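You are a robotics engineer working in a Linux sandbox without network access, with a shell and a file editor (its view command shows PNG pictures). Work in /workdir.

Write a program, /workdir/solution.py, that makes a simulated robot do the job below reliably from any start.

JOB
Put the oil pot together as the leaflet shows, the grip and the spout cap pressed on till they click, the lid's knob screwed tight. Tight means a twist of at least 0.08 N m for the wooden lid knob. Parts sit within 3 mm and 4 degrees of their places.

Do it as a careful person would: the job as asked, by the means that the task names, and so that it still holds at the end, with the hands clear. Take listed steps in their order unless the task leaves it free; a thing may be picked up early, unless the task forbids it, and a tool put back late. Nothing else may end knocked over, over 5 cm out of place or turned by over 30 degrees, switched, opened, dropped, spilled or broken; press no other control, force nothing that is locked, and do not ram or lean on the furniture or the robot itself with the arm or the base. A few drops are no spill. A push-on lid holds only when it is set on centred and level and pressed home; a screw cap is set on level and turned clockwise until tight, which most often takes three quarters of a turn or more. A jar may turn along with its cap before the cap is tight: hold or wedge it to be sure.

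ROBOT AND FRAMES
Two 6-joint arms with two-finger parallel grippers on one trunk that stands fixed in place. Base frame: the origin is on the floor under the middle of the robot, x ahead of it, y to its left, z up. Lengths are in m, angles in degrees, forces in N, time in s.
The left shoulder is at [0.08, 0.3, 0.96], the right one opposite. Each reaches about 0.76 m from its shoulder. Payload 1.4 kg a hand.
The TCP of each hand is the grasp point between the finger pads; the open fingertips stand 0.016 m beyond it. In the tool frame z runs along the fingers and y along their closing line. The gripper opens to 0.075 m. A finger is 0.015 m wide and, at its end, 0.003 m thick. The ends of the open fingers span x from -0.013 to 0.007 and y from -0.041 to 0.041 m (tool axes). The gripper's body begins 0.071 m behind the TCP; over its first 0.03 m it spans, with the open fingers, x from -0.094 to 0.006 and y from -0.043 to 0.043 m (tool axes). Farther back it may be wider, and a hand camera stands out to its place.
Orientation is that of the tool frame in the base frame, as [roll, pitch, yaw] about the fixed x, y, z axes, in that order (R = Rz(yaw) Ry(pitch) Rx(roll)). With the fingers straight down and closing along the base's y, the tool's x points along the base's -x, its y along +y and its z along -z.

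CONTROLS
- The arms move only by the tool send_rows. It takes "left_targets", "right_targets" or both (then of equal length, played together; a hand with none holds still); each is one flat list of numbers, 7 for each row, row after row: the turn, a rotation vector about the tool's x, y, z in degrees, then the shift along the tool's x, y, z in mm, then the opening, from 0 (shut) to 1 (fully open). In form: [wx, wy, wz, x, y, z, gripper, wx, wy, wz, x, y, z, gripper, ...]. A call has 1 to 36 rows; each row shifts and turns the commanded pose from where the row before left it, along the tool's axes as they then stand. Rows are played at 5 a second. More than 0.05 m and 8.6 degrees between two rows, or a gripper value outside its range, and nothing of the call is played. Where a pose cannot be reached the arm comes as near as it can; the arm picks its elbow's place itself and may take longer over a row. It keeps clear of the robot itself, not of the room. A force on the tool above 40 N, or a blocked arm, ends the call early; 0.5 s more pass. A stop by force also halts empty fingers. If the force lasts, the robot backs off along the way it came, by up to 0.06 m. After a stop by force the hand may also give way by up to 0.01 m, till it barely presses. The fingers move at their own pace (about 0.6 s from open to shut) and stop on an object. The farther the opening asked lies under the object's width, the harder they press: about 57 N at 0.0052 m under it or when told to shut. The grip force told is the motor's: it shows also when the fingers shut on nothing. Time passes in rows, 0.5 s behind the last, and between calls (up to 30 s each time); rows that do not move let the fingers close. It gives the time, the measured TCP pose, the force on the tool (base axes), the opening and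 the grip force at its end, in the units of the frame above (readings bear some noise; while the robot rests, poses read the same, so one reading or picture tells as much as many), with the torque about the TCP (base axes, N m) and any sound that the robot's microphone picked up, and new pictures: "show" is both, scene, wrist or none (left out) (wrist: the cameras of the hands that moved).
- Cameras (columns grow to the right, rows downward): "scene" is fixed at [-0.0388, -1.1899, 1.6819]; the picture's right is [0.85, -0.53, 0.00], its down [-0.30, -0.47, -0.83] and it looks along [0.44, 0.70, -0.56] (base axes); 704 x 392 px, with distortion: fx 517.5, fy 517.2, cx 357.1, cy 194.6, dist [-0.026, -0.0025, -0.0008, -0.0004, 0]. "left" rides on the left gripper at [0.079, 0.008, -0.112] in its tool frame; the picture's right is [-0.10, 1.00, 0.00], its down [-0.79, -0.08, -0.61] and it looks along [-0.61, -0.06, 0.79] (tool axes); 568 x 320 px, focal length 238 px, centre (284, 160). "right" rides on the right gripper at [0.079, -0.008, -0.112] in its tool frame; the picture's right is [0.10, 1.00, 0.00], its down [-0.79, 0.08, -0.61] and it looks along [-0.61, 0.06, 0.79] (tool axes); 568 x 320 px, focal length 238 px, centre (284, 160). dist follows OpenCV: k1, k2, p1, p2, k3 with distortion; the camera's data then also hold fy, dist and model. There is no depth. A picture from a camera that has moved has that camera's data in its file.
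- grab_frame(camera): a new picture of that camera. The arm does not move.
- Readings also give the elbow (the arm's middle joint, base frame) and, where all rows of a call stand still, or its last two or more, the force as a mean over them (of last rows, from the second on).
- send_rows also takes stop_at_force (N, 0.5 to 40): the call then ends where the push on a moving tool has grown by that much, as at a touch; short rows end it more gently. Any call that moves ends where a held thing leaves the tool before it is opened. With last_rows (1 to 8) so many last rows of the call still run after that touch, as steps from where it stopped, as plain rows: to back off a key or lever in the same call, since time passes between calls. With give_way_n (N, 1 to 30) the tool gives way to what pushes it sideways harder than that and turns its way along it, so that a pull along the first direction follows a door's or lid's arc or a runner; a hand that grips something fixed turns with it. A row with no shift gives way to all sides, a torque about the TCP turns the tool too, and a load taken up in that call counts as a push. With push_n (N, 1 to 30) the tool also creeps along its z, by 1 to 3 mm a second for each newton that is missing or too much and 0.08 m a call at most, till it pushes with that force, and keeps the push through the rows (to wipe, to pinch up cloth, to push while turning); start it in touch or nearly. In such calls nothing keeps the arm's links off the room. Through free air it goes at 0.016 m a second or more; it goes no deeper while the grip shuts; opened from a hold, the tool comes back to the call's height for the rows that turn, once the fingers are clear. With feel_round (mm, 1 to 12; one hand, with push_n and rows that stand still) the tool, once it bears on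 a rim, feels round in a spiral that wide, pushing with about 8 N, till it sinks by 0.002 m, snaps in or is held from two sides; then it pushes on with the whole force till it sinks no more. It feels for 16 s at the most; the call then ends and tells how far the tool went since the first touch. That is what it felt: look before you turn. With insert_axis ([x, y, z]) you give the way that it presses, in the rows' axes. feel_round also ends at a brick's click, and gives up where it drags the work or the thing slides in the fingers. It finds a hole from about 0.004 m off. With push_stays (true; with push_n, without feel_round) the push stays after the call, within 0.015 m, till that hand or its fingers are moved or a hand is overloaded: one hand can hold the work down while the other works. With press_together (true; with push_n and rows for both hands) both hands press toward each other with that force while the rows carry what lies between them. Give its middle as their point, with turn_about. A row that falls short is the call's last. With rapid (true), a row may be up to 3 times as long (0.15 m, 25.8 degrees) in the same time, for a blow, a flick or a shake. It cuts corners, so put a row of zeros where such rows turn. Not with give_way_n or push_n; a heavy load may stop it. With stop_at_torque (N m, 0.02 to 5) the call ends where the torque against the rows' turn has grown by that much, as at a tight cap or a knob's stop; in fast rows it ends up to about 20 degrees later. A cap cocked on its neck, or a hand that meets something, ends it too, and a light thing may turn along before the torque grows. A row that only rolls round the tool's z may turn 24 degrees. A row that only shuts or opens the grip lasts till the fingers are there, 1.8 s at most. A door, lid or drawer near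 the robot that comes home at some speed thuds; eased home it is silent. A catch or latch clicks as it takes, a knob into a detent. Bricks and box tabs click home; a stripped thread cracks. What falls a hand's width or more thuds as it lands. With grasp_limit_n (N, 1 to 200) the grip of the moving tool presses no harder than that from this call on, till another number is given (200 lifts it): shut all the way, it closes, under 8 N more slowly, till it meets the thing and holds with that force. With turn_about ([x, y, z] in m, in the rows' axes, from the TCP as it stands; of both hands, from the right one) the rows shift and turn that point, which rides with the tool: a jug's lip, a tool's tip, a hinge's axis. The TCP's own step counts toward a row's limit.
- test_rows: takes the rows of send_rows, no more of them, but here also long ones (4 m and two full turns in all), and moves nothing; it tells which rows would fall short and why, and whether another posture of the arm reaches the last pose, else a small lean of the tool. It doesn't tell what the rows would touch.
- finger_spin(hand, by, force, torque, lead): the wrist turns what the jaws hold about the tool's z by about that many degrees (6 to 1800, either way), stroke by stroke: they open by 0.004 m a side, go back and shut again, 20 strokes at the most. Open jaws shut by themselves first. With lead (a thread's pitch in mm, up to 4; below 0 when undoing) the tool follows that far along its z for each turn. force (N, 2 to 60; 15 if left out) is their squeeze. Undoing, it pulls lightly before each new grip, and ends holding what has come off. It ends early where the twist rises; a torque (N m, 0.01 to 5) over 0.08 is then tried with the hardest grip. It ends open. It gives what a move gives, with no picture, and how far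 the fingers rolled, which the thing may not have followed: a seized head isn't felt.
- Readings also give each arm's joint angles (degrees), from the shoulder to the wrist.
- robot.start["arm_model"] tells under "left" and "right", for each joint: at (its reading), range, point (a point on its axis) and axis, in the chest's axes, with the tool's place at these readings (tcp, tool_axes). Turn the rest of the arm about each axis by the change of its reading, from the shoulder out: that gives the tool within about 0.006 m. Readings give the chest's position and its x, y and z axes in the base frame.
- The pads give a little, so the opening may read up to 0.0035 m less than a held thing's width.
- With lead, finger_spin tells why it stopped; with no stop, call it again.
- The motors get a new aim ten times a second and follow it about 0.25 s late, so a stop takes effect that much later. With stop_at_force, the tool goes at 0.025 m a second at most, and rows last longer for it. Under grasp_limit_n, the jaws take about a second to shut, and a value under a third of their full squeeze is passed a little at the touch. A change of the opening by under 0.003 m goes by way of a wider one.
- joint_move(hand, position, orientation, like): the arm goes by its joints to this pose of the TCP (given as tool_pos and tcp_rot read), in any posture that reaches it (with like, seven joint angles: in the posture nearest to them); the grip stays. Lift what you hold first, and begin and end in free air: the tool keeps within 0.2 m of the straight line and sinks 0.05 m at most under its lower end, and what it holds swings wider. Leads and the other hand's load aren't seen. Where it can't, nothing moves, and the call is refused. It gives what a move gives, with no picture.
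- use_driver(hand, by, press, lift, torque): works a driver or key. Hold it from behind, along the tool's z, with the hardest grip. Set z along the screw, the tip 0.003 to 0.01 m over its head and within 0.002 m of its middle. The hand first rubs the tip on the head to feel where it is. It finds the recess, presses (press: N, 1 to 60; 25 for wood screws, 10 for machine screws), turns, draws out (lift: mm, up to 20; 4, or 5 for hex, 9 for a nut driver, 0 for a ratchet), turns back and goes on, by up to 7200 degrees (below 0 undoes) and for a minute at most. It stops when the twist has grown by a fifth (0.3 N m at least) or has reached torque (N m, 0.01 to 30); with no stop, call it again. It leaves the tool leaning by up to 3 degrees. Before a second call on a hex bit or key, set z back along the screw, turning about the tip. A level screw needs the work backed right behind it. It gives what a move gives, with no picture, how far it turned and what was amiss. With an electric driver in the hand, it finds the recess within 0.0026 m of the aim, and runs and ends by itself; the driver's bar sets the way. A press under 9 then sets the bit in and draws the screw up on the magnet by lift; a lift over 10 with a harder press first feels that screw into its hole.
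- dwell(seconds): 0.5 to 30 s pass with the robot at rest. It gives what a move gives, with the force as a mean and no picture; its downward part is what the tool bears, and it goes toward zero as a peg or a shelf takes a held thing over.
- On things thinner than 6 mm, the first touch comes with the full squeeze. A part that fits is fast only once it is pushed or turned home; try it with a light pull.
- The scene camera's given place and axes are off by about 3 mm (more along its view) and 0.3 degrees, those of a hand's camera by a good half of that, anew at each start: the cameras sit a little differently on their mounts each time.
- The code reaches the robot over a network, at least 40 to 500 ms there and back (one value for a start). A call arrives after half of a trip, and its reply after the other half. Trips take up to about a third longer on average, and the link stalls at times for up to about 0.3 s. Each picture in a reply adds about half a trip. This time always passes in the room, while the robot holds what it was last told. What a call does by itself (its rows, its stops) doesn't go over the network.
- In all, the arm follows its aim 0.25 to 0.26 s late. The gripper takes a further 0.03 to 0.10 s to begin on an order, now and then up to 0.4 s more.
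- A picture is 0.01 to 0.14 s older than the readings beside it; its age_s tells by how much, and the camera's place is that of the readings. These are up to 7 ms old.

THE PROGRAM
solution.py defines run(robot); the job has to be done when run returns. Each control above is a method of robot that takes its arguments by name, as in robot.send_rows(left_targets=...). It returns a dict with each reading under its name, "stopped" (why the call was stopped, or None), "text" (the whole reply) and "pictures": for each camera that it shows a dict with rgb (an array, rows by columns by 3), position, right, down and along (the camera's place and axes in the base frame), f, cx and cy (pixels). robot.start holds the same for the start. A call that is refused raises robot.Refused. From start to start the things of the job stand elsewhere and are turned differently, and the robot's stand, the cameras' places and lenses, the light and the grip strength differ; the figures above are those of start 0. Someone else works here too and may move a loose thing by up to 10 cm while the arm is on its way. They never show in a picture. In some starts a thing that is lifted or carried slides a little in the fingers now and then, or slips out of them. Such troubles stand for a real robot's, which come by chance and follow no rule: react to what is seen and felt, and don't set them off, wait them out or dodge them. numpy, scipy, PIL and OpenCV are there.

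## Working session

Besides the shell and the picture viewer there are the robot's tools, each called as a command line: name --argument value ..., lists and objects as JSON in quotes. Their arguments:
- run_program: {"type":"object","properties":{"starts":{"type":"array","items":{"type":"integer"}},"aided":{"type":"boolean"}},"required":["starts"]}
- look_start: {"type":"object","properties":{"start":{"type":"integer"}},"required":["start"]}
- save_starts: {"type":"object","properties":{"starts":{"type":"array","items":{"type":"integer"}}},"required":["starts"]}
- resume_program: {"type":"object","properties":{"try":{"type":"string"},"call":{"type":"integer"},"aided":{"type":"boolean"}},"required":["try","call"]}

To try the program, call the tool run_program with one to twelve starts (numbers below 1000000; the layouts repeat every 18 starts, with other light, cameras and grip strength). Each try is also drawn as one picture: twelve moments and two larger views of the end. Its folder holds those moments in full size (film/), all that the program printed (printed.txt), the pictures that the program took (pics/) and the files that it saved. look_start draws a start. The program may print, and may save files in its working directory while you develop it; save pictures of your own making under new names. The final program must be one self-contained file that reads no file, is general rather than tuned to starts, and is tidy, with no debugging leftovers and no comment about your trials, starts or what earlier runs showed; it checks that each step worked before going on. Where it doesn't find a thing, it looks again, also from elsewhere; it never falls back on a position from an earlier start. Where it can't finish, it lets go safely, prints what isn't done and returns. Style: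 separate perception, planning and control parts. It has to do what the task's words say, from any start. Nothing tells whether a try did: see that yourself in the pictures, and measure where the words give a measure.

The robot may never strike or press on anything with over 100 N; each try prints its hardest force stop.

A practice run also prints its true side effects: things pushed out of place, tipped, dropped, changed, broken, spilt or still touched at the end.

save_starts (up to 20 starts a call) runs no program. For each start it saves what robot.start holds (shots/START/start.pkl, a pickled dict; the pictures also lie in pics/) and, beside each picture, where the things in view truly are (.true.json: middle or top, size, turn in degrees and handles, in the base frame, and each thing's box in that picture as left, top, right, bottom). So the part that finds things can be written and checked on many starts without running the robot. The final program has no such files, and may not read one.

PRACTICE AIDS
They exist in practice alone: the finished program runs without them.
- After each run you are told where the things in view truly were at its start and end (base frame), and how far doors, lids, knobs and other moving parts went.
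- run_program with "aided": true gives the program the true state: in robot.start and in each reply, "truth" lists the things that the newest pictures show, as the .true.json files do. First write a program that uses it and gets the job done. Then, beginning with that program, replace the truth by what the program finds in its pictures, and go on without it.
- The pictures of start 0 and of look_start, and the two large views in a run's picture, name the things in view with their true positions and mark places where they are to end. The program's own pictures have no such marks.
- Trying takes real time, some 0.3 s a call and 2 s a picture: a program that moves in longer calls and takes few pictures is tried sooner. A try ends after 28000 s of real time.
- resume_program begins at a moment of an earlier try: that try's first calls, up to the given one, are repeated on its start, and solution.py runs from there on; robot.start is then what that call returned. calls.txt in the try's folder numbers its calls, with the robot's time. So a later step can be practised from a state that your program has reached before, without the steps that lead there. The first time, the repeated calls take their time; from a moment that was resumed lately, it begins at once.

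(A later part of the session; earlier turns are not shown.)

View /workdir/runs/031_start238/film.png

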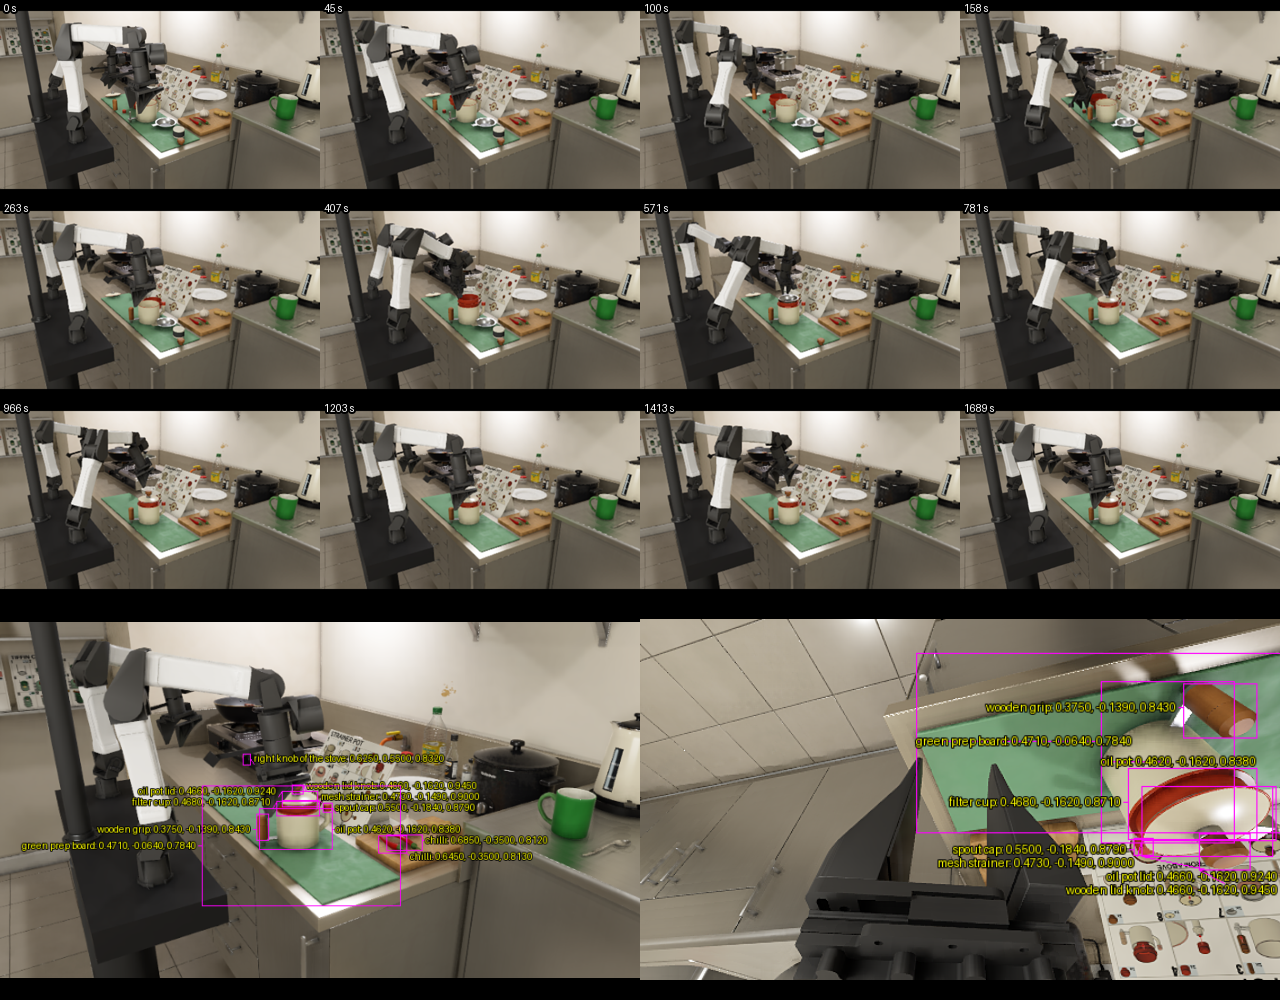

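```bash
cd /workdir && cat src/f_planning.py src/g_arm.py
```

```text
# ======================================================================================
# Planning
# ======================================================================================

CRUISE = BOARD_TOP + 0.115  # over all that stands on the board
LIFT = 0.05
RELEASE = 2 * MM
TIGHT_PLAY = 2.5 * MM
RUN_UP = 8 * MM
TAB_LEAD = 1 * DEG  # screwing the knob on drags the strainer the other way

# How each part is pinched: the points (mm, with the fingers closing along y) where the lowest corner of the
# fingertips may go, the width between the pads, the play to leave a side when closing in, and the best lean.
Pinch = namedtuple("Pinch", "points width play lean")
PINCHES = {name: Pinch(np.array(points) * MM, width * MM, play * MM, lean * DEG) for name, points, width, play, lean in (
    ("grip", [(0, 0, 36)], 27.8, 8, 15), ("cap", [(0, 0, 5)], 21.8, 8, 15),
    ("cup", [(0, 51, 62), (0, -51, 62)], 1.5, 8, 15), ("cartridge", [(1, 0, 30)], 55.8, 8, 20),
    ("strainer", [(-72, 0, 11), (68, 0, 11)], 22.4, 8, 15), ("lid", [(0, 0, 17)], 23.4, 8, 15),
    ("knob", [(0, 0, 8)], 33.8, 8, 20))}

Carry = namedtuple("Carry", "cost hand pick")  # pick: the tool's pose in the part's axes


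def tool_axes(heading, lean):
    """Fingers pointing down and leaning toward the heading, with a level closing line."""
    return rotation(UP * heading) @ rotation([0, -lean, 0]) @ np.diag([-1.0, 1, -1])


def outlook(chain, inward, reach, height):
    """A tool pose high over the worktop, turned from straight ahead toward the robot's middle."""
    heading = -np.sign(chain.base[1]) * inward
    return frame(chain.base + rotation(UP * heading) @ [reach, 0, height], tool_axes(heading, 8 * DEG))


def rest_pose(chain):
    return outlook(chain, -20 * DEG, 0.24, 0.08)


def survey_poses(scene, hand):
    middle = 0.47 if scene.board is None else scene.board[:, 0].mean()
    reach = np.clip(middle - 0.14, 0.26, 0.36)
    return [outlook(scene.chains[hand], turn * DEG, reach + more, 0.07) for turn, more in ((-20, 0), (10, 0), (40, 0.03))]


@functools.lru_cache(maxsize=None)
def grasps(name):
    """The ways to hold the part, each with its lean and the tool poses (part's axes) that are alike to the part."""
    ways = []
    leans = np.arange(-150, 155, 5) if max(TILTS.get(name, [0])) > 30 else np.arange(0, 65, 5)
    for lean, (side, point) in itertools.product(leans * DEG, enumerate(PINCHES[name].points)):
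        axes = tool_axes(0, lean)
        tool = frame(point + UP * max(((PAD - TIP_CORNERS) @ axes[2]).max(), 5 * MM) - axes @ PAD, axes)
        spins = [(90, -90)[side]] if name == "strainer" else range(0, 360, 12)
        ways.append((lean, [upright((0, 0, 0), spin * DEG) @ tool for spin in spins]))
    return ways


@functools.lru_cache(maxsize=None)
def hand_cloud(opening_mm):
    """Points all over the hand in tool axes, and the extra room that each needs."""
    points, room = [CAMERA + [[6 * MM, 0, -8 * MM]]], [[0.036]]
    for number, piece in enumerate(hand_pieces(opening_mm * MM)):
        box, spacing = piece.reshape(2, 2, 2, 3), (4 if number < 4 else 12) * MM
        for axis in range(3):
            count = int(length(np.diff(box, axis=axis)).max() / spacing) + 2
            box = np.linspace(box.take(0, axis), box.take(1, axis), count, axis=axis)
        shell = np.ones(box.shape[:3], bool)
        shell[1:-1, 1:-1, 1:-1] = False
        points.append(box[shell])
        room.append(np.full(shell.sum(), 0.0 if number < 4 else 4 * MM))
    return np.vstack(points), np.concatenate(room)


class Space:
    """The room that one hand has, with the parts and the other arm as they now stand."""

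    def __init__(self, scene, hand, without=(), other_arm=True):
        self.scene, self.hand, self.chain = scene, hand, scene.chains[hand]
        self.parts = [(SHAPES[name], inverse(scene.pose(name)), name in scene.unsure) for name in scene.local
                      if name not in without and scene.root(name) != hand]
        self.load = [apply(inverse(scene.pose(hand)) @ scene.pose(name), SHAPES[name].skin())
                     for name in scene.local if name not in without and scene.root(name) == hand]
        self.other = None
        if other_arm:
            other = other_hand(hand)
            body = apply(scene.pose(other), np.vstack([hand_cloud(75)[0][::3], CAMERA + cube(0.022)]))
            body = np.vstack([body, self.links(scene.chains[other], scene.readings[other].joints)])
            if scene.held_by(other):  # that arm needs room to lower its part
                body = np.vstack([body, body - UP * SEATS[scene.held_by(other)].depth])
            self.other = cKDTree(body)

    @staticmethod
    def links(chain, joints):
        points = chain.forward(joints)[2]
        return (np.linspace(points[2:4], points[3:5], 6).reshape(-1, 1, 3) + cube(0.03)).reshape(-1, 3)

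    def gap(self, tool, opening, load=(), floor=True):
        """The least distance from the hand, and what it holds, to anything else."""
        points, room = hand_cloud(round(opening / MM))
        points = apply(tool, np.vstack([points, *self.load, *load]))
        room = np.r_[room, np.zeros(len(points) - len(room))]
        x, height = points[:, 0], points[:, 2] - BOARD_TOP
        distance = np.minimum(height + (0 if floor else 0.02) * (room == 0), np.maximum(x - 0.15, height - 0.11))
        if self.scene.board is not None:  # behind the board stand the leaflet and kitchen things
            distance = np.minimum(distance, 0.85 * (self.scene.board[1, 0] + 0.03 + 0.55 * height - x))
        for shape, to_part, unsure in self.parts:
            local = apply(to_part, points)
            outside = np.max([length(local[:, :2]) - shape.extent, local[:, 2] - shape.height, -local[:, 2]], 0)
            near = outside < 0.04
            if near.any():
                distance[near] = np.minimum(distance[near], outside[near] if unsure else shape.distance(local[near]))
        gap = (distance - room).min()
        if self.other is not None:
            own = np.vstack([points[::5], self.links(self.chain, self.chain.solve(tool))])
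            gap = min(gap, self.other.query(own, distance_upper_bound=0.08)[0].min() - 0.03)
        return min(gap, 0.04)

    def strain(self, tool, margin=3 * DEG):
        """The cost of the arm's posture at this pose; infinite out of reach."""
        joints = self.scene.joints_for(self.hand, tool)
        room = self.chain.room(joints)
        if room < margin:
            return np.inf
        stretch = (max(55 * DEG - joints[2], 0) / (15 * DEG)) ** 2
        wrist = 0.4 * (joints[5] / (90 * DEG)) ** 2 + 0.4 * ((joints[4] - np.pi / 2) / (60 * DEG)) ** 2
        shunned = sum(1.5 * np.exp(-(length(joints - mishap) / (20 * DEG)) ** 2) for mishap in self.scene.mishaps[self.hand])
        return 3 * DEG / room + stretch + wrist + shunned

    def is_clear(self, path, opening, margin):
        """Whether the tool poses keep the margin, or near their two ends as much of it as these have."""
        ends = [(pose, self.gap(pose, opening)) for pose in (path[0], path[-1])]
        for pose in path[1:-1]:
            needed = min(gap - 1.5 * MM + 0.25 * max(length((pose - end)[:3, 3]) - 0.02, 0) for end, gap in ends)
            if self.gap(pose, opening) < min(margin, needed):
                return False
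        return True

    def route(self, goal, opening):
        """Tool poses that lead clear of things from where the hand is to the goal, or None."""
        if np.isinf(self.strain(goal, 0.3 * DEG)):
            return None
        start = self.scene.pose(self.hand)
        first, last = self.chain.solve(start), self.chain.solve(goal)
        back = np.array([0, -DEG, 0, 0, 0, 0])
        lifts = sorted(itertools.product((0, 5, 10, 16, 24), repeat=2), key=sum)
        detours = [[first + a * back, last + b * back] for a, b in lifts]
        drawn_in = [np.r_[joints[0], np.radians([-15, 105, 55, 90, 0])] for joints in (first, last)]
        detours += [[first + a * back, *drawn_in, last + b * back] for a, b in lifts[::3]]
        for margin, detour in itertools.product((0.018, 0.008), detours):
            path, corners = [start], [first] + detour + [last]
            for a, b in zip(corners, corners[1:]):
                count = int(np.ceil(np.abs((b - a) * [1, 1, 0.7, 0.5, 0.5, 0.4]).max() / (2.5 * DEG)))
                path += [self.chain.forward(joints)[0] for joints in np.linspace(a, b, count + 1)[1:]]
            path = path[:max(len(path) - 1, 1)] + [goal]
            if self.is_clear(path, opening, margin):
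                return path[1:]
        return None

    def viewpoints(self, target, distance, opening, preference):
        """Tool poses from which the hand's camera has the target clear of the fingers, best first."""
        sight = np.array([-np.sin(19 * DEG), 0, np.cos(19 * DEG)])
        choices = []
        for turn, lean, stretch in itertools.product(range(-90, 91, 15), range(0, 56, 9), (1.0, 1.2, 1.45)):
            heading = self.chain.bearing(target) + turn * DEG
            axes = tool_axes(heading, lean * DEG)
            tool = frame(target - axes @ (CAMERA + sight * distance * stretch), axes)
            choices.append((self.strain(tool) + 2 * (stretch - 1) + preference(heading, lean * DEG), tool))
        choices = sorted((item for item in choices if np.isfinite(item[0])), key=lambda item: item[0])
        return (tool for _, tool in choices if self.gap(tool, opening) > 0.022)


class Stop:
    """A pose in which a part is taken up or put down, reached straight from above."""

    def __init__(self, scene, name, pose, rise, play, holds=None):
        self.pose, self.rise, self.opening = pose, rise, PINCHES[name].width + 2 * play
        self.margin = (1 if holds else 4) * DEG
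        self.spaces = {hand: Space(scene, hand, [name], other_arm=False) for hand in HANDS}
        holds = holds or {(hand, number): tools for hand in HANDS for number, (_, tools) in enumerate(grasps(name))}
        self.choices = {key: sorted((self.strain(key[0], pose @ tool), i, tool) for i, tool in enumerate(tools))
                        for key, tools in holds.items()}
        self.best = functools.lru_cache(maxsize=None)(self.choose)

    def strain(self, hand, tool):
        if tool[2, 2] > -0.24 or abs(tool[2, 1]) > 0.25 or tool[2, 0] > 0.6:
            return np.inf
        strain = self.spaces[hand].strain(raised(tool, self.rise), self.margin)
        if np.isfinite(strain):
            strain = max(strain, self.spaces[hand].strain(tool, self.margin))
        return strain + 15 * tool[2, 1] ** 2

    def least(self, key):
        return self.choices[key][0][0]

    def choose(self, key):
        """The cost and tool pose (part's axes) of the best among the alike poses for this hand and grasp."""
        best = np.inf, None
        for strain, _, tool in self.choices[key]:
            if strain >= best[0]:
                break
            gap = min(self.spaces[key[0]].gap(raised(self.pose @ tool, height), self.opening, floor=False)
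                      for height in (0, 0.015, 0.035))
            cost = strain + 3 * max(1 - gap / 0.012, 0) ** 2
            if gap > 0.4 * MM * self.margin / DEG and cost < best[0]:
                best = cost, tool
        return best


def carry_bounds(name, start, end):
    """For each hand and grasp the least that a carry can cost, and the share of its lean in that; lowest first."""
    leans = [(lean - PINCHES[name].lean) ** 2 / (25 * DEG) ** 2 for lean, _ in grasps(name)]
    return sorted((leans[key[1]] + start.least(key) + end.least(key), leans[key[1]], key) for key in start.choices)


def plan_carry(name, start, end):
    """The best hand and grasp to take the part from one stop to another."""
    best = Carry(np.inf, None, None)
    for bound, leaning, key in carry_bounds(name, start, end):
        if bound >= best.cost:
            break
        taking, pick = start.best(key)
        if leaning + taking + end.best(key)[0] < best.cost:
            best = Carry(leaning + taking + end.best(key)[0], key[0], pick)
    return best


def free_places(scene, name, lying):
    """Poses on the board in which the part can stand, or else lie, clear of the others."""
    if lying and 90 not in TILTS.get(name, ()):
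        return
    shape, margin = SHAPES[name], min(SHAPES[name].radius + 0.03, 0.06)
    others = [(SHAPES[part], inverse(scene.pose(part))) for part in scene.local if part != name]
    headings = np.arange(0, 360, 30 if name == "strainer" or lying else 360) * DEG
    grid = [np.arange(low + margin, high - margin, 0.06) for low, high in scene.board.T]
    for x, y, heading in itertools.product(*grid, headings):
        pose = shifted(resting(name, 100 * DEG * lying, heading), (x, y, BOARD_TOP))
        if all(other.distance(apply(to_other @ pose, shape.skin())).min() > 0.03 for other, to_other in others):
            yield pose


def plan_relay(scene, name, start, holds=None):
    """A carry to a place on the board from which, gripped anew, the part can go on to its seat; and that place."""
    end = seat_stop(scene, name)
    best = np.inf, Carry(np.inf, None, None), None
    for lying in (False, True):
        options = []
        for pose in free_places(scene, name, lying):
            onward = Stop(scene, name, pose, LIFT, PINCHES[name].play)
            place = Stop(scene, name, pose, LIFT, RELEASE, holds) if holds else onward
            bound = carry_bounds(name, start or place, place)[0][0] + carry_bounds(name, onward, end)[0][0]
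            options.append((bound, place, onward))
        for bound, place, onward in sorted(options, key=lambda item: item[0])[:25]:
            if bound >= best[0]:
                break
            first = plan_carry(name, start or place, place)
            cost = first.cost + plan_carry(name, onward, end).cost + length(place.pose[:3, 3] - scene.middle(name))
            if cost < best[0]:
                best = cost, first, place.pose
        if best[2] is not None:
            break
    return best[1:]


def seat_pose(scene, name):
    """Where the part goes: between the middles of the pot and of the part under it, if it has play there."""
    pot, foot = scene.pose("pot"), apply(scene.pose(SEATS[name].carrier), SEATS[name].foot)
    if name in ("strainer", "lid"):
        foot = foot + np.clip(apply(pot, foot_on_pot(name)) - foot, -MM, MM)
    return frame(foot, pot[:3, :3] @ rotation(UP * TAB_LEAD * (name == "strainer")))


def seat_stop(scene, name, holds=None):
    """The part's place on the pot. The fingers that hold the cartridge may not fit all the way down."""
    pose, short = seat_pose(scene, name), 0.02 if name == "cartridge" else 0.0
    rise = max(SEATS[name].depth + 0.014, CRUISE - pose[2, 3])
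    return Stop(scene, name, raised(pose, short), rise - short, RELEASE, holds)


def taking_stop(scene, name, play):
    pose = scene.pose(name)
    rise = max(LIFT, CRUISE - apply(pose, PINCHES[name].points[0])[2])
    if scene.carrier[name]:
        rise = max(SEATS[name].depth + 0.014 - scene.misfit(name)[2], 0.03)
    return Stop(scene, name, pose, rise, play)


def holding(scene, name):
    """The hold that a hand now has on the part, in the form that stops take."""
    spins = [0] if name == "strainer" else range(0, 360, 6)
    return {(scene.carrier[name], 0): [upright((0, 0, 0), spin * DEG) @ inverse(scene.local[name]) for spin in spins]}


def plan_taking(scene, name):
    """Where and how to take the part: so that it can go straight to its seat, or else by way of the board."""
    for play in (PINCHES[name].play, TIGHT_PLAY):
        start = taking_stop(scene, name, play)
        carry = plan_carry(name, start, seat_stop(scene, name))
        carry = carry if carry.hand else plan_relay(scene, name, start)[0]
        if carry.hand:
            break
    return start, carry


def plan_aside(scene, name):
    """The nearest place on the board where the held part can be set down, or None."""
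    for lying in (False, True):
        for pose in sorted(free_places(scene, name, lying), key=lambda pose: length(pose[:3, 3] - scene.middle(name))):
            stop = Stop(scene, name, pose, LIFT, RELEASE, holding(scene, name))
            if plan_carry(name, stop, stop).hand:
                return pose
    return None


def plan_straightening(scene, name):
    """Where (pot's axes) to take the part's handle so that the part sits in the middle of its place."""
    pose = inverse(scene.pose("pot")) @ scene.pose(HANDLES[name])
    turn = TAB_LEAD - yaw_of(pose) if name == "strainer" else 0.0
    return frame(UP * pose[2, 3], rotation(UP * turn) @ pose[:3, :3])


def plan_push(scene, way):
    """The hand, and its pose in the strainer's axes, with one fingertip set to push the tab that way along x."""
    pose, straight = scene.pose("strainer"), seat_pose(scene, "strainer")
    _, half_width, end, _, height = SHAPES["strainer"].plates[0]
    cloud = hand_cloud(round(FULL_OPENING / MM))[0]
    best = Carry(np.inf, None, None)
    for hand, side in itertools.product(HANDS, (-1, 1)):
        before, after = (Space(scene, hand, without, other_arm=False) for without in ([], ["strainer"]))
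        tip = cloud[(cloud[:, 2] > -0.01) & (cloud[:, 1] * side > 0)]
        for turn, lean, roll in itertools.product(range(-60, 61, 10), range(10, 61, 10), range(-40, 41, 10)):
            heading = before.chain.bearing(pose[:3, 3]) + turn * DEG
            axes = pose[:3, :3].T @ tool_axes(heading, lean * DEG) @ rotation(UP * roll * DEG)
            points = tip @ axes.T
            cut = points[np.abs(points[:, 2] - points[:, 2].min() - 7 * MM) < 2.5 * MM]
            touch = frame([-way * half_width, end + 8 * MM, height] - cut[(way * cut[:, 0]).argmax()], axes)
            start = pose @ shifted(touch, [-way * RUN_UP, 0, 0])
            cost = max(before.strain(tool) for tool in (raised(start, 0.025), start, straight @ touch))
            if cost < best.cost:
                gap = min(after.gap(straight @ touch, FULL_OPENING),
                          *(before.gap(raised(start, rise * MM), FULL_OPENING) for rise in (0, 6, 12, 18)))
                cost += 3 * max(1 - gap / RUN_UP, 0) ** 2 if gap > 3 * MM else np.inf
                best = min(best, Carry(cost, hand, touch), key=lambda carry: carry.cost)
    return best[1:]


def plan_strokes(scene):
    """The hand, its pose from the knob's foot in the middle of a stroke, and the stroke's angle."""
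    foot = seat_pose(scene, "knob")[:3, 3]
    step, opening = 6 * DEG, PINCHES["knob"].width + 2 * PINCHES["knob"].play
    best = np.inf, None, None, None
    for hand, (lean, tools) in itertools.product(HANDS, grasps("knob")):
        if not 0 <= lean < 60 * DEG:
            continue
        space = Space(scene, hand, ["knob"], other_arm=False)
        poses = [upright(foot, space.chain.bearing(foot) + k * step) @ tools[0] for k in range(-12, 13)]
        strains = [space.strain(pose, 5 * DEG) if np.isfinite(space.strain(raised(pose, 0.035), DEG))
                   and space.gap(pose, opening) > 0.008 else np.inf for pose in poses]
        for half in range(3, 11):
            for middle in range(half, len(poses) - half):
                cost = (lean / (25 * DEG)) ** 2 + 3 * (8 / half) ** 2 + max(strains[middle - half:middle + half + 1])
                if cost < best[0]:
                    best = cost, hand, shifted(poses[middle], -foot), 2 * half * step
    return best[1:]


# ======================================================================================
# Control: the arms
# ======================================================================================

class Setback(Exception):
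    """A step went wrong in a way that a fresh attempt may mend."""


class Arm:
    """Moves one hand to true poses, allowing for the errors of its readings and its soft joints."""

    STIFFNESS = np.array([80, 80, 80, 10, 10, 10])  # N m for each radian that a joint lags
    TOUCH = 0.012  # the lag of a hand that has met something
    MOST_LAG, MOST_BEND = 0.088, 9 * DEG  # with more, the robot takes the arm to be blocked

    def __init__(self, robot, scene, hand):
        self.robot, self.scene, self.hand = robot, scene, hand
        self.aim = self.reading.pose
        self.opening = FULL_OPENING
        self.reply, self.clicked = None, False

    @property
    def reading(self):
        return self.scene.readings[self.hand]

    @property
    def pose(self):
        return self.scene.pose(self.hand)

    @property
    def lag(self):
        """How far the hand is held off its aim; it presses the harder the farther that is."""
        return (self.reading.pose - self.aim)[:3, 3]

    def play(self, aims, rest=0, stride=0.03, swing=8 * DEG, **options):
        """Sends the commanded pose through the aims. Gives why it was stopped, or None."""
        rows, reached = [], []
        for aim in aims:
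            start = reached[-1] if reached else self.aim
            step = pose_to_step(inverse(start) @ aim)
            count = int(max(length(step[:3]) / stride, length(step[3:]) / swing)) + 1
            reached += [start @ step_to_pose(step * (k + 1) / count) for k in range(count)]
        reached += [reached[-1] if reached else self.aim] * rest
        for before, after in zip([self.aim] + reached, reached):
            step = pose_to_step(inverse(before) @ after)
            rows.append([*step[3:] / DEG, *step[:3] / MM, self.opening / FULL_OPENING])
        for first in range(0, len(rows), 36):
            targets = {self.hand + "_targets": np.ravel(rows[first:first + 36]).tolist()}
            self.reply = self.robot.send_rows(**targets, **options)
            self.scene.note(self.reply)
            self.clicked |= re.search("heard:.*(snap|click)", self.reply["text"]) is not None
            self.aim = reached[:first + 36][-1]
            if self.reply["stopped"] or "out of reach" in self.reply["text"]:
                self.aim = self.reading.pose
                return self.reply["stopped"] or f"the {self.hand} hand is at the end of its reach"
        return None

    def move(self, aims, **options):
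        stopped = self.play(aims, **options)
        if stopped:
            raise Setback(stopped)

    def follow(self, path, rest=2, **options):
        self.move([self.scene.aim_for(self.hand, pose) for pose in path], rest=rest, **options)

    def picture(self):
        """A picture from the hand's camera, taken at rest."""
        for _ in range(4):
            before = self.reading.pose
            self.play([], rest=1, show="wrist")
            if length((self.reading.pose - before)[:3, 3]) < 1.2 * MM:
                break
        return self.reply["pictures"][self.hand]

    def travel(self, goal, opening=None):
        """Goes to the pose by a clear route, with the fingers set to the opening on the way."""
        opening = self.opening if opening is None else min(opening, FULL_OPENING)
        path = Space(self.scene, self.hand).route(goal, max(opening, self.reading.opening))
        if path is None:
            raise Setback(f"the {self.hand} hand has no clear way")
        self.opening = opening
        self.follow(path, rest=3)
        if length(self.lag) > 0.012:
            self.aim = self.reading.pose
            self.follow([goal])

    def error(self, goal):
        """The shift and turn (base axes) that the hand lacks to the goal."""
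        pose = self.pose
        return np.r_[(goal - pose)[:3, 3], rotation_vector(goal[:3, :3] @ pose[:3, :3].T)]

    def nudge(self, step, stride=0.008, **options):
        """Shifts and turns the aim so that the hand truly moves by this step (base axes)."""
        pose = self.pose
        goal = frame(pose[:3, 3] + step[:3], rotation(step[3:]) @ pose[:3, :3])
        change = inverse(self.scene.aim_for(self.hand, pose)) @ self.scene.aim_for(self.hand, goal)
        self.move([self.aim @ change], stride=stride, **options)

    def rise(self, height):
        top = self.pose[2, 3] + height
        for _ in range(2):
            if top - self.pose[2, 3] > min(height / 2, 0.008):
                self.nudge(np.r_[UP * (top - self.pose[2, 3]), 0, 0, 0], rest=1)

    def settle(self, goal, level=0.8 * MM, height=1.5 * MM, attempts=8):
        """Corrects the aim till the hand truly rests at the goal."""
        for _ in range(attempts):
            error = self.error(goal)
            there = length(error[:2]) < level and abs(error[2]) < height and length(error[3:]) < 0.8 * DEG
            if there or length(self.lag * [1, 1, 0.5 if self.lag[2] < 0 else 1]) > 0.014:  # a free hand sags too
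                return
            self.nudge(error * min(0.8, 0.006 / length(error[:3])))

    def sink(self, goal, near=0.8 * MM):
        """Feels its way straight down till it is so near the goal or bears on something. Gives the height left."""
        for _ in range(60):
            error = self.error(goal)
            left, bearing = -error[2], self.lag[2] > 0.006
            if self.lag[2] > self.TOUCH or left < near:
                break
            down = np.clip(left / 2, 3 * MM if bearing else min(left, 2 * MM), 6 * MM)
            self.nudge(np.r_[0.6 * error[:2], 0, 0.5 * error[3:]] * (0.4 if bearing else 1) - np.r_[UP * down, 0, 0, 0])
        return -self.error(goal)[2]

    def pressing(self, reading, point, force):
        """The aim that makes a hand, which is read at this pose, bear on the point with the force (base axes)."""
        chain = self.scene.chains[self.hand]
        joints = chain.solve(reading)
        tool, twists, _ = chain.forward(joints)
        torques = twists.T @ np.r_[force, np.cross(point, force)]
        for share in np.linspace(1, 0.25, 16):  # the wrist gives up its share first
            lags = torques / self.STIFFNESS * [1, 1, 1, share, 1, 1]
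            lag = length((chain.forward(joints + lags)[0] - tool)[:3, 3])
            if lag < self.MOST_LAG and abs(lags[3]) < self.MOST_BEND:
                break
        return chain.forward(joints + lags * min(1, self.MOST_LAG / lag))[0] @ inverse(tool) @ reading

    def press(self, point, force):
        self.move([self.pressing(self.reading.pose, point, -UP * force)], stride=0.01)

    def ease(self):
        """Stops pressing."""
        if self.lag[2] > 4.5 * MM or length(self.lag[:2]) > 4.5 * MM:
            self.press(self.pose[:3, 3], 0.5)

    def twist(self, axis, angle, shift, force, pace, **options):
        """Turns the hand clockwise about an upright axis, pressing down and shifting it on the way.

        Tells whether the growing torque stopped it.
        """
        start, count = self.pose, int(angle / pace) + 1
        self.press(axis, force)
        path = [shifted(turned(start, axis, -angle * share), shift * share) for share in np.arange(1, count + 1) / count]
        aims = [self.pressing(self.scene.aim_for(self.hand, pose), axis, -UP * force) for pose in path]
        stopped = self.play(aims, **options)
        if stopped and "torque" not in stopped:
            raise Setback(stopped)
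        self.ease()
        return bool(stopped)

    def set_fingers(self, opening, **options):
        self.opening = min(opening, FULL_OPENING)
        self.play([], rest=2, **options)

    def holds(self, name):
        width = PINCHES[name].width
        return self.opening == 0 and max(width - 5 * MM, 1.3 * MM) < self.reading.opening < width + 5 * MM

    def pinch(self, name):
        opening = self.opening
        self.set_fingers(0.0, grasp_limit_n=40)
        if not self.holds(name):
            self.set_fingers(opening)
            self.scene.doubt(name)
            raise Setback(f"the fingers missed the {name}")

    def release(self, name, rise):
        """Stops pressing, opens the fingers a little and lifts them off the part."""
        with contextlib.suppress(Setback):
            self.ease()
        self.set_fingers(PINCHES[name].width + 2 * (RELEASE if name == "cartridge" else 0.005))
        self.rise(rise)

    def back_off(self):
        """Stops pressing and rises till the hand, and what it holds, are clear of things."""
        self.ease()
        space, height = Space(self.scene, self.hand, other_arm=False), 0.0
        while (height < 0.1 and space.gap(raised(self.pose, height), self.reading.opening) < 0.012
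               and np.isfinite(space.strain(raised(self.pose, height + 0.005), DEG))):
            height += 0.005
        if height:
            self.rise(height)
```

```bash
cd /workdir && cat src/b_shapes.py | sed -n 1,200p | tail -22; sed -n 1,75p src/c_vision.py; cat dev/spy.py
```

```text
        closing = rays @ self.planes[:, :3].T + 1e-12
        t = -(self.planes[:, :3] @ origin + self.planes[:, 3]) / closing
        enter = np.maximum.reduceat(np.where(closing < 0, t, -np.inf), self.first, axis=1)
        leave = np.minimum.reduceat(np.where(closing > 0, t, np.inf), self.first, axis=1)
        depth = np.where((enter > 0) & (enter < leave), enter, np.inf).min(1)
        return depth, np.where(np.isfinite(depth), BLACK, BOARD)


class Backdrop:
    """What shows behind all else: the board, given by its lowest and highest x and y, and the room."""

    DEPTH = 100.0

    def __init__(self, board):
        self.low, self.high = board[0] + 6 * MM, board[1] - 6 * MM

    def cast(self, origin, rays):
        spots = origin[:2] + rays[:, :2] * (BOARD_TOP - origin[2]) / np.minimum(rays[:, 2:], -1e-9)
        on_board = ((spots > self.low) & (spots < self.high)).all(1)
        return np.full(len(rays), self.DEPTH), np.where(on_board, BOARD, ROOM)


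# ======================================================================================
# Perception: pictures and edge fitting
# ======================================================================================

# log(red / green) of each material; shadows hardly change it.
HUE = np.array([-0.32, 1.1, 0.42, 0.06, 0.02, 0.0, 0.0, 0.08])

Edges = namedtuple("Edges", "points pixels normals sides ring scale")
Fit = namedtuple("Fit", "pose information gradient share count sought likeness")


def hue(colours):
    return np.log((colours[..., 0] + 6) / (colours[..., 1] + 6))


def yellowness(colours):
    return np.log((colours[..., 1] + 6) / (colours[..., 2] + 6))


def lightness(colours):
    return np.log(colours.mean(-1) + 10)


def is_green(colours):
    red, yellow = hue(colours), yellowness(colours)
    return (red < -0.08) & (yellow > 0.05) & (yellow - red > 0.34)


def is_glaring(colours):
    return colours.min(-1) > 240


def colour_cast(rgb, otherwise):
    """How much redder and less blue than in white light the picture shows the green board, if it shows it."""
    colours = cv2.resize(rgb, None, fx=0.25, fy=0.25, interpolation=cv2.INTER_AREA).astype(float)
    green = colours[is_green(colours) & (colours.max(-1) < 245)]
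    return np.median(hue(green) + yellowness(green)) / 2 + 0.012 if len(green) > 150 else otherwise


class View:
    """One picture, freed of its colour cast, with its lens and the readings that go with it."""

    def __init__(self, camera, picture, readings, last_cast):
        self.camera, self.readings = camera, readings
        rgb = np.ascontiguousarray(picture["rgb"], np.uint8)
        self.cast = colour_cast(rgb, last_cast)
        unclipped = np.clip((255.0 - rgb.min(-1, keepdims=True)) / 40, 0, 1)
        self.rgb = np.clip(rgb * np.exp(self.cast * unclipped * [-1, 0, 1]), 0, 255).round().astype(np.uint8)
        self.size = np.array(self.rgb.shape[1::-1])
        self.focal = np.array([picture["f"], picture.get("fy", picture["f"])])
        self.centre = np.array([picture["cx"], picture["cy"]]) - 0.5
        self.distortion = picture.get("dist")
        axes = np.column_stack([picture["right"], picture["down"], picture["along"]])
        self.told_pose = step_to_pose(pose_to_step(frame(picture["position"], axes)))

    def project(self, points):
        """Pixels of points given in the camera's axes."""
        xy = points[..., :2] / np.maximum(points[..., 2:], 0.005)
        if self.distortion is not None:
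            k1, k2, p1, p2, k3 = self.distortion
            xy = np.clip(xy, -1.8, 1.8)
            x, y, r2 = xy[..., 0], xy[..., 1], (xy ** 2).sum(-1)
            bounded = np.minimum(r2, 3.0)
            gain = 1 + bounded * (k1 + bounded * (k2 + bounded * k3))
            xy = np.stack([x * gain + 2 * p1 * x * y + p2 * (r2 + 2 * x * x),
                           y * gain + 2 * p2 * x * y + p1 * (r2 + 2 * y * y)], -1)
        return xy * self.focal + self.centre

    def rays(self, pixels):
        """Directions, in the camera's axes, of these pixels."""
        rays = np.c_[(pixels - self.centre) / self.focal, np.ones(len(pixels))]
        for _ in range(4):
            rays[:, :2] += (pixels - self.project(rays)) / self.focal
        return rays



import pickle, os, time, traceback
np.set_printoptions(suppress=True,linewidth=220,precision=1)
U=spread(1,1,1,1)
TN={'pot':'oil pot','cup':'filter cup','lid':'oil pot lid','strainer':'mesh strainer','cartridge':'charcoal cartridge','grip':'wooden grip','knob':'wooden lid knob','cap':'spout cap'}
MID={'pot':[7,0,50],'strainer':[0,-13.5,12.3],'cup':[0,0,39],'lid':[0,0,17.4],'cartridge':[0,0,21],'grip':[0,0,33],'knob':[0,0,13],'cap':[0,0,9]}
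LASTSTEP=99; TRACE=[None]; T0=time.time()
def say(*a):
    if TRACE[0] is None: TRACE[0]=open('trace.txt','w')
    print(f'[{SPY.n} {SPY.t:.0f}s {time.time()-T0:.0f}r]',*a,file=TRACE[0],flush=True)
class Spy:
    def __init__(s): s.n=0; s.log=[]; s.truth={}; s.pics=[]; s.last=None; s.t=0; s.quiet=0; s.viewn=[]
    def see(s,r):
        for th in r.get('truth') or []: s.truth[th['name']]=th
    def __getattr__(s,k):
        f=getattr(s.robot,k)
        if k in('start','Refused'): return f
        def call(**kw):
            r=f(**kw); s.n+=1; s.see(r); s.last=r
            s.log.append(dict(r,call=k,args=kw,n=s.n))
            odd=[l for l in r['text'].split('\n') if l.strip() and not l.startswith(('time_s','left_','right_','chest','truth','stops so far','head pan','left joints allow','right joints allow'))]
            if k!='grab_frame' and (r['stopped'] or (odd and 'show' not in kw) or 'heard' in r['text']): say('  TEXT',{a:b for a,b in kw.items() if 'targets' not in a},' | '.join(odd)[:400])
            if r.get('time_s'): s.t=r['time_s']
            return r
        return call
SPY=Spy()
def tdiff(scene,n):
    th=SPY.truth.get(TN[n])
    if th is None or n not in scene.local: return ''
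    T=scene.pose(n); return f"err{(apply(T,np.array(MID[n])*MM)-th['centre'])*1000} tilt {tilt_of(T)/DEG:.1f}/{th['tilt']}"+(f" yaw {wrapped(yaw_of(T)-th['yaw']*DEG)/DEG:.1f}" if n in('pot','strainer') else '')
def tpose(n):
    th=SPY.truth.get(TN[n]); return th and upright(th['centre'],th['yaw']*DEG)@frame(-np.array(MID[n])*MM)
def tmis(n):
    if tpose(n) is None or tpose('pot') is None: return ''
    m=pose_to_step(inverse(tpose('pot')@frame(foot_on_pot(n)))@tpose(n))/U
    return f"TRUE{m[:3]} t{SPY.truth[TN[n]]['tilt']}"+(f" y{m[5]:.0f}" if n=='strainer' else '')
def wrap(cls,name,after=None,before=None):
    f=getattr(cls,name)
    def g(self,*a,**k):
        if before: before(self,*a,**k)
        r=f(self,*a,**k)
        if after: after(self,r,*a,**k)
        return r
    setattr(cls,name,g)
NOTES=[]; LAST={}
_cs=colour_share
def colour_share(*a): LAST['col']=_cs(*a); return LAST['col']
_ip=is_plain
def is_plain(*a): LAST['plain']=np.array(a[:2],float); return _ip(*a)
wrap(Scene,'fit',lambda self,r,*a:LAST.update(fit=r))
wrap(Scene,'sightings',lambda self,r,*a:LAST.update(sight=r))
def _b(self,*a): self.surprise=-1
def _a(self,r,view,name,*a):
    f=LAST['fit']
    if f and not SPY.quiet: NOTES.append(f"{name[:4]}{'+' if r else '?' if r is None else '-'}%.2f/%d/%.1f/%.1f/%.0f"%(f.share,f.count,*LAST['col'],self.surprise))
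wrap(Scene,'confirm',_a,_b)
wrap(Scene,'add_view',lambda self,r,*a:SPY.viewn.append(SPY.n))
def keep(self,view):
    st=self.setting(view); i=self.views.index(view)
    SPY.pics.append(dict(n=SPY.viewn[i],i=i,cam=view.camera,P={n:self.in_view(view,n)[0] for n in self.local},arms=(st[0][0].planes,st[0][0].first,st[0][1])))
def _a(self,r,view):
    say('look',self.views.index(view),view.camera,' '.join(NOTES).replace('0.','.')); NOTES.clear(); keep(self,view)
wrap(Scene,'study',_a)
wrap(Scene,'search',lambda self,r,view,name,*a:(LAST.get('sight') or a[1:]==(180,)) and say('  search',self.views.index(view),name,r,[(round(float(s),2),(p[:2,3]*1000).round().tolist(),round(tilt_of(p)/DEG)) for s,p in LAST.get('sight',[])[:2]],tdiff(self,name)),lambda *a:LAST.pop('sight',0))
wrap(Scene,'find_turn',lambda self,r,name,v:say('  turn',name,r,len(v),LAST['plain'],tdiff(self,name)))
def _b(self,name,v): SPY.quiet=1; LAST['plain']=None
def _a(self,r,name,v): SPY.quiet=0; say('  lie',name,r,len(v),LAST['plain'] is not None and LAST['plain']*100,tdiff(self,name))
wrap(Scene,'find_lie',_a,_b)
wrap(Scene,'lose',None,lambda self,name:say('LOST',name,self.pose(name)[:3,3]*1000,'by',self.carrier[name]))
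wrap(Arm,'settle',lambda self,r,goal,*a,**k:say('  settle',self.hand,self.error(goal)/U))
wrap(Arm,'set_fingers',lambda self,r,o,**k:say('  fingers',self.hand,round(o*1000,1),'->',round(self.reading.opening*1000,1),SPY.last[self.hand+'_gripper_force']))
wrap(Arm,'travel',lambda self,r,goal,*a:say('  travel',self.hand,goal[:3,3]*1000,'q',(self.reading.joints/DEG).round(),'err',self.error(goal)/U))
wrap(Arm,'back_off',lambda self,r:say('  backoff',self.hand,self.pose[:3,3]*1000))
SINK=[]
def _st(self): return '%.1f,%.1f,%.1f L%.0f F%.0f'%(*(-self.error(SINK[0])[:3]*1000),self.lag[2]*1000,self.reading.force[2])
wrap(Arm,'move',lambda self,r,*a,**k:SINK and SINK.append(_st(self)))
def _a(self,r,*a,**k): say('  sink',round(r*1000,1),' | '.join(SINK[1:][-9:])); del SINK[1:]
def _b(self,goal,*a,**k): SINK[:]=[goal]
wrap(Arm,'sink',_a,_b)
wrap(Job,'press_on',lambda self,*a:say('  press',' | '.join(SINK[1:])))
def stack(sc,*names):
    for n in names: n in sc.local and say('   SITS',n,sc.misfit(n)/U,tmis(n))
wrap(Job,'take',lambda self,r,name:say('took',name,self.scene.carrier[name],'lean',round(180-tilt_of(self.scene.local[name])/DEG),tdiff(self.scene,name)))
wrap(Job,'line_up',lambda self,r,name,stop:say('lined',name,tdiff(self.scene,name),'pot',tdiff(self.scene,'pot'),r[1]))
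wrap(Job,'put_on',lambda self,r,name,stop:(say('PUT',name,'pot',SPY.truth.get(TN['pot'],{}).get('centre'),SPY.truth.get(TN['pot'],{}).get('yaw')),stack(self.scene,name)))
wrap(Job,'put_down',lambda self,r,name,pose:say('PUTDOWN',name,pose[:3,3]*1000,tdiff(self.scene,name)))
wrap(Job,'slide',lambda self,r,name:say('SLID',r,name,self.scene.pose(name)[:3,3]*1000),lambda self,name:(checkpoint(self,'slide'),say('SLIDE',name,self.scene.pose(name)[:3,3]*1000)))
wrap(Job,'push_tab',lambda self,r:say('PUSHED',r))
wrap(Lookout,'inspect_top',lambda self,r:stack(self.scene,'strainer'))
wrap(Lookout,'inspect',lambda self,r,name,*a:(say('inspected',name,len(r)),stack(self.scene,*[n for n in('cup','strainer','lid',name)[:3+(name not in LOOSE)] if self.scene.root(n)=='pot'])))
wrap(Lookout,'seek',lambda self,r,name:say('found',name,tdiff(self.scene,name)),lambda self,name:say('SEEK',name))
REL=[None,0]
def _rel():
    t=SPY.truth
    if TN['knob'] not in t or TN['lid'] not in t: return ''
    rel=t[TN['knob']]['yaw']-t[TN['lid']]['yaw']
    if REL[0] is not None: REL[1]+=wrapped((rel-REL[0]+40)*DEG)/DEG-40
    REL[0]=rel; return f"REL {REL[1]:.0f} lidyaw {t[TN['lid']]['yaw']} knobz {t[TN['knob']]['foot_top_z'][0]-t[TN['lid']]['foot_top_z'][0]:.3f} t{t[TN['knob']]['tilt']}"
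wrap(Arm,'twist',lambda self,r,axis,angle,shift,*a,**k:say('  twist',round(angle/DEG),'stop',r,'shift',shift[:2]*1000),lambda self,axis,*a,**k:say('  before',_rel(),'lid',self.scene.misfit('lid')[:2]*1000,tmis('lid'),'str',tmis('strainer'),'cup',tmis('cup'),'inhand',apply(inverse(self.pose),axis)*1000))
wrap(Job,'recover',lambda self,r:checkpoint(self,'rec'),lambda self:say('SETBACK',traceback.format_exc().strip().split('\n')[-1][:200]))
OPS=[]; DEPTH=[0]
def record(name):
    f=getattr(Scene,name)
    def g(self,*a):
        if not DEPTH[0]:
            b=[('view',self.views.index(x)) if isinstance(x,View) else ('views',[self.views.index(v) for v in x]) if isinstance(x,list) else ('reply',SPY.n) if isinstance(x,dict) else x for x in a]
            OPS.append((name,b,SPY.n,dict(self.unsure)))
        DEPTH[0]+=1
        try: return f(self,*a)
        finally: DEPTH[0]-=1
    setattr(Scene,name,g)
for _n in 'note add_view find_board study search_missing make_sure search search_seat pick_up slacken loosen place leave_on_board stir lose disbelieve leave_on_pot leave_shifted doubt find_turn find_tab'.split():
    if hasattr(Scene,_n): record(_n)
SK=('mean','covariance','local','carrier','board','unsure','doubts','dropped','mishaps')
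def checkpoint(job,tag):
    sc=job.scene
    pickle.dump(dict(n=SPY.n,start={k:v for k,v in job.first.items() if k!='pictures'},scene={k:getattr(sc,k) for k in SK},readings={h:tuple(sc.readings[h]) for h in HANDS},arms={h:(a.aim,a.opening) for h,a in job.arms.items()},step=job.step,slides=job.slides,screwed=job.screwed,truth=SPY.truth),open(f'ck_{SPY.n}.pkl','wb')); say('CHECKPOINT',tag)
def restore(job,ck):
    for k,v in ck['scene'].items(): setattr(job.scene,k,v)
    for h,a in job.arms.items(): a.aim,a.opening=ck['arms'][h]
    job.scene.readings={h:Reading(*ck['readings'][h]) for h in HANDS}
    job.scene.unsure={n:0 for n in job.scene.unsure}; job.slides=ck['slides']; job.screwed=ck['screwed']; job.chances=3; job.first=ck['start']; SPY.n=ck['n']; SPY.truth.update(ck['truth']); job.skip=ck['step']
_attempt=Job.attempt
def attempt(self,step):
    self.step+=1
    if self.step<self.skip or self.step>LASTSTEP: return True
    if self.step==1: [say(n,tdiff(self.scene,n)) for n in SHAPES]
    if self.step: checkpoint(self,f'step {self.step}')
    return _attempt(self,step)
Job.attempt=attempt
def run(robot):
    SPY.robot=robot; SPY.see(robot.start); SPY.log.append(dict(robot.start,call='start',n=0))
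    if robot.start.get('time_s',1)>0:
        ck=pickle.load(open(open('/workdir/dev/resume.txt').read().strip(),'rb')); SPY.start=ck['start']; job=Job(SPY); restore(job,ck); SPY.log[0]['ck']=ck
    else:
        job=Job(SPY); job.first=robot.start; job.skip=0
    job.step=-1; SPY.job=job
    try:
        job.run(); SPY.grab_frame(camera='scene'); say('END'); stack(job.scene,*SEATS); say(_rel())
    except Exception: traceback.print_exc(); say(traceback.format_exc())
    pickle.dump((SPY.log,SPY.pics),open('spy.pkl','wb')); pickle.dump(OPS,open('ops.pkl','wb'))
```

```bash
cd /workdir && ls runs/031_start241 | head; ls runs/031_start241/pics | wc -l; grep -n "left the tool" runs/031_start241/calls.txt | cut -c1-300; sed -n 1,5p runs/031_start241/calls.txt | cut -c1-300; ls runs/031_start241/film; grep -h "slipped\|left the tool" runs/0[12][0-9]_*/printed.txt runs/03*/printed.txt | sed 's/row [0-9]*/row N/' | sort | uniq -c; grep -h LOST runs/0*/trace.txt | awk '{print $5}' | sort | uniq -c; ls runs | wc -l
```

```text
calls.txt
film
film.png
pics
printed.txt
solution.py
378
1 1.2 s send_rows
2 6.4 s send_rows
3 9.7 s send_rows
4 9.9 s grab_frame
5 13.2 s send_rows
00_0s.png
01_51s.png
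02_118s.png
03_200s.png
04_314s.png
05_475s.png
06_670s.png
07_816s.png
08_940s.png
09_1111s.png
10_1252s.png
11_1453s.png
      7 Setback: stopped in row N (left hand): the held thing left the tool; the commanded pose is now the measured one.
      6 Setback: stopped in row N (right hand): the held thing left the tool; the commanded pose is now the measured one.
      1 Setback: the cup has slipped out of the fingers.
      3 cup
      3 lid
      2 strainer
123
```

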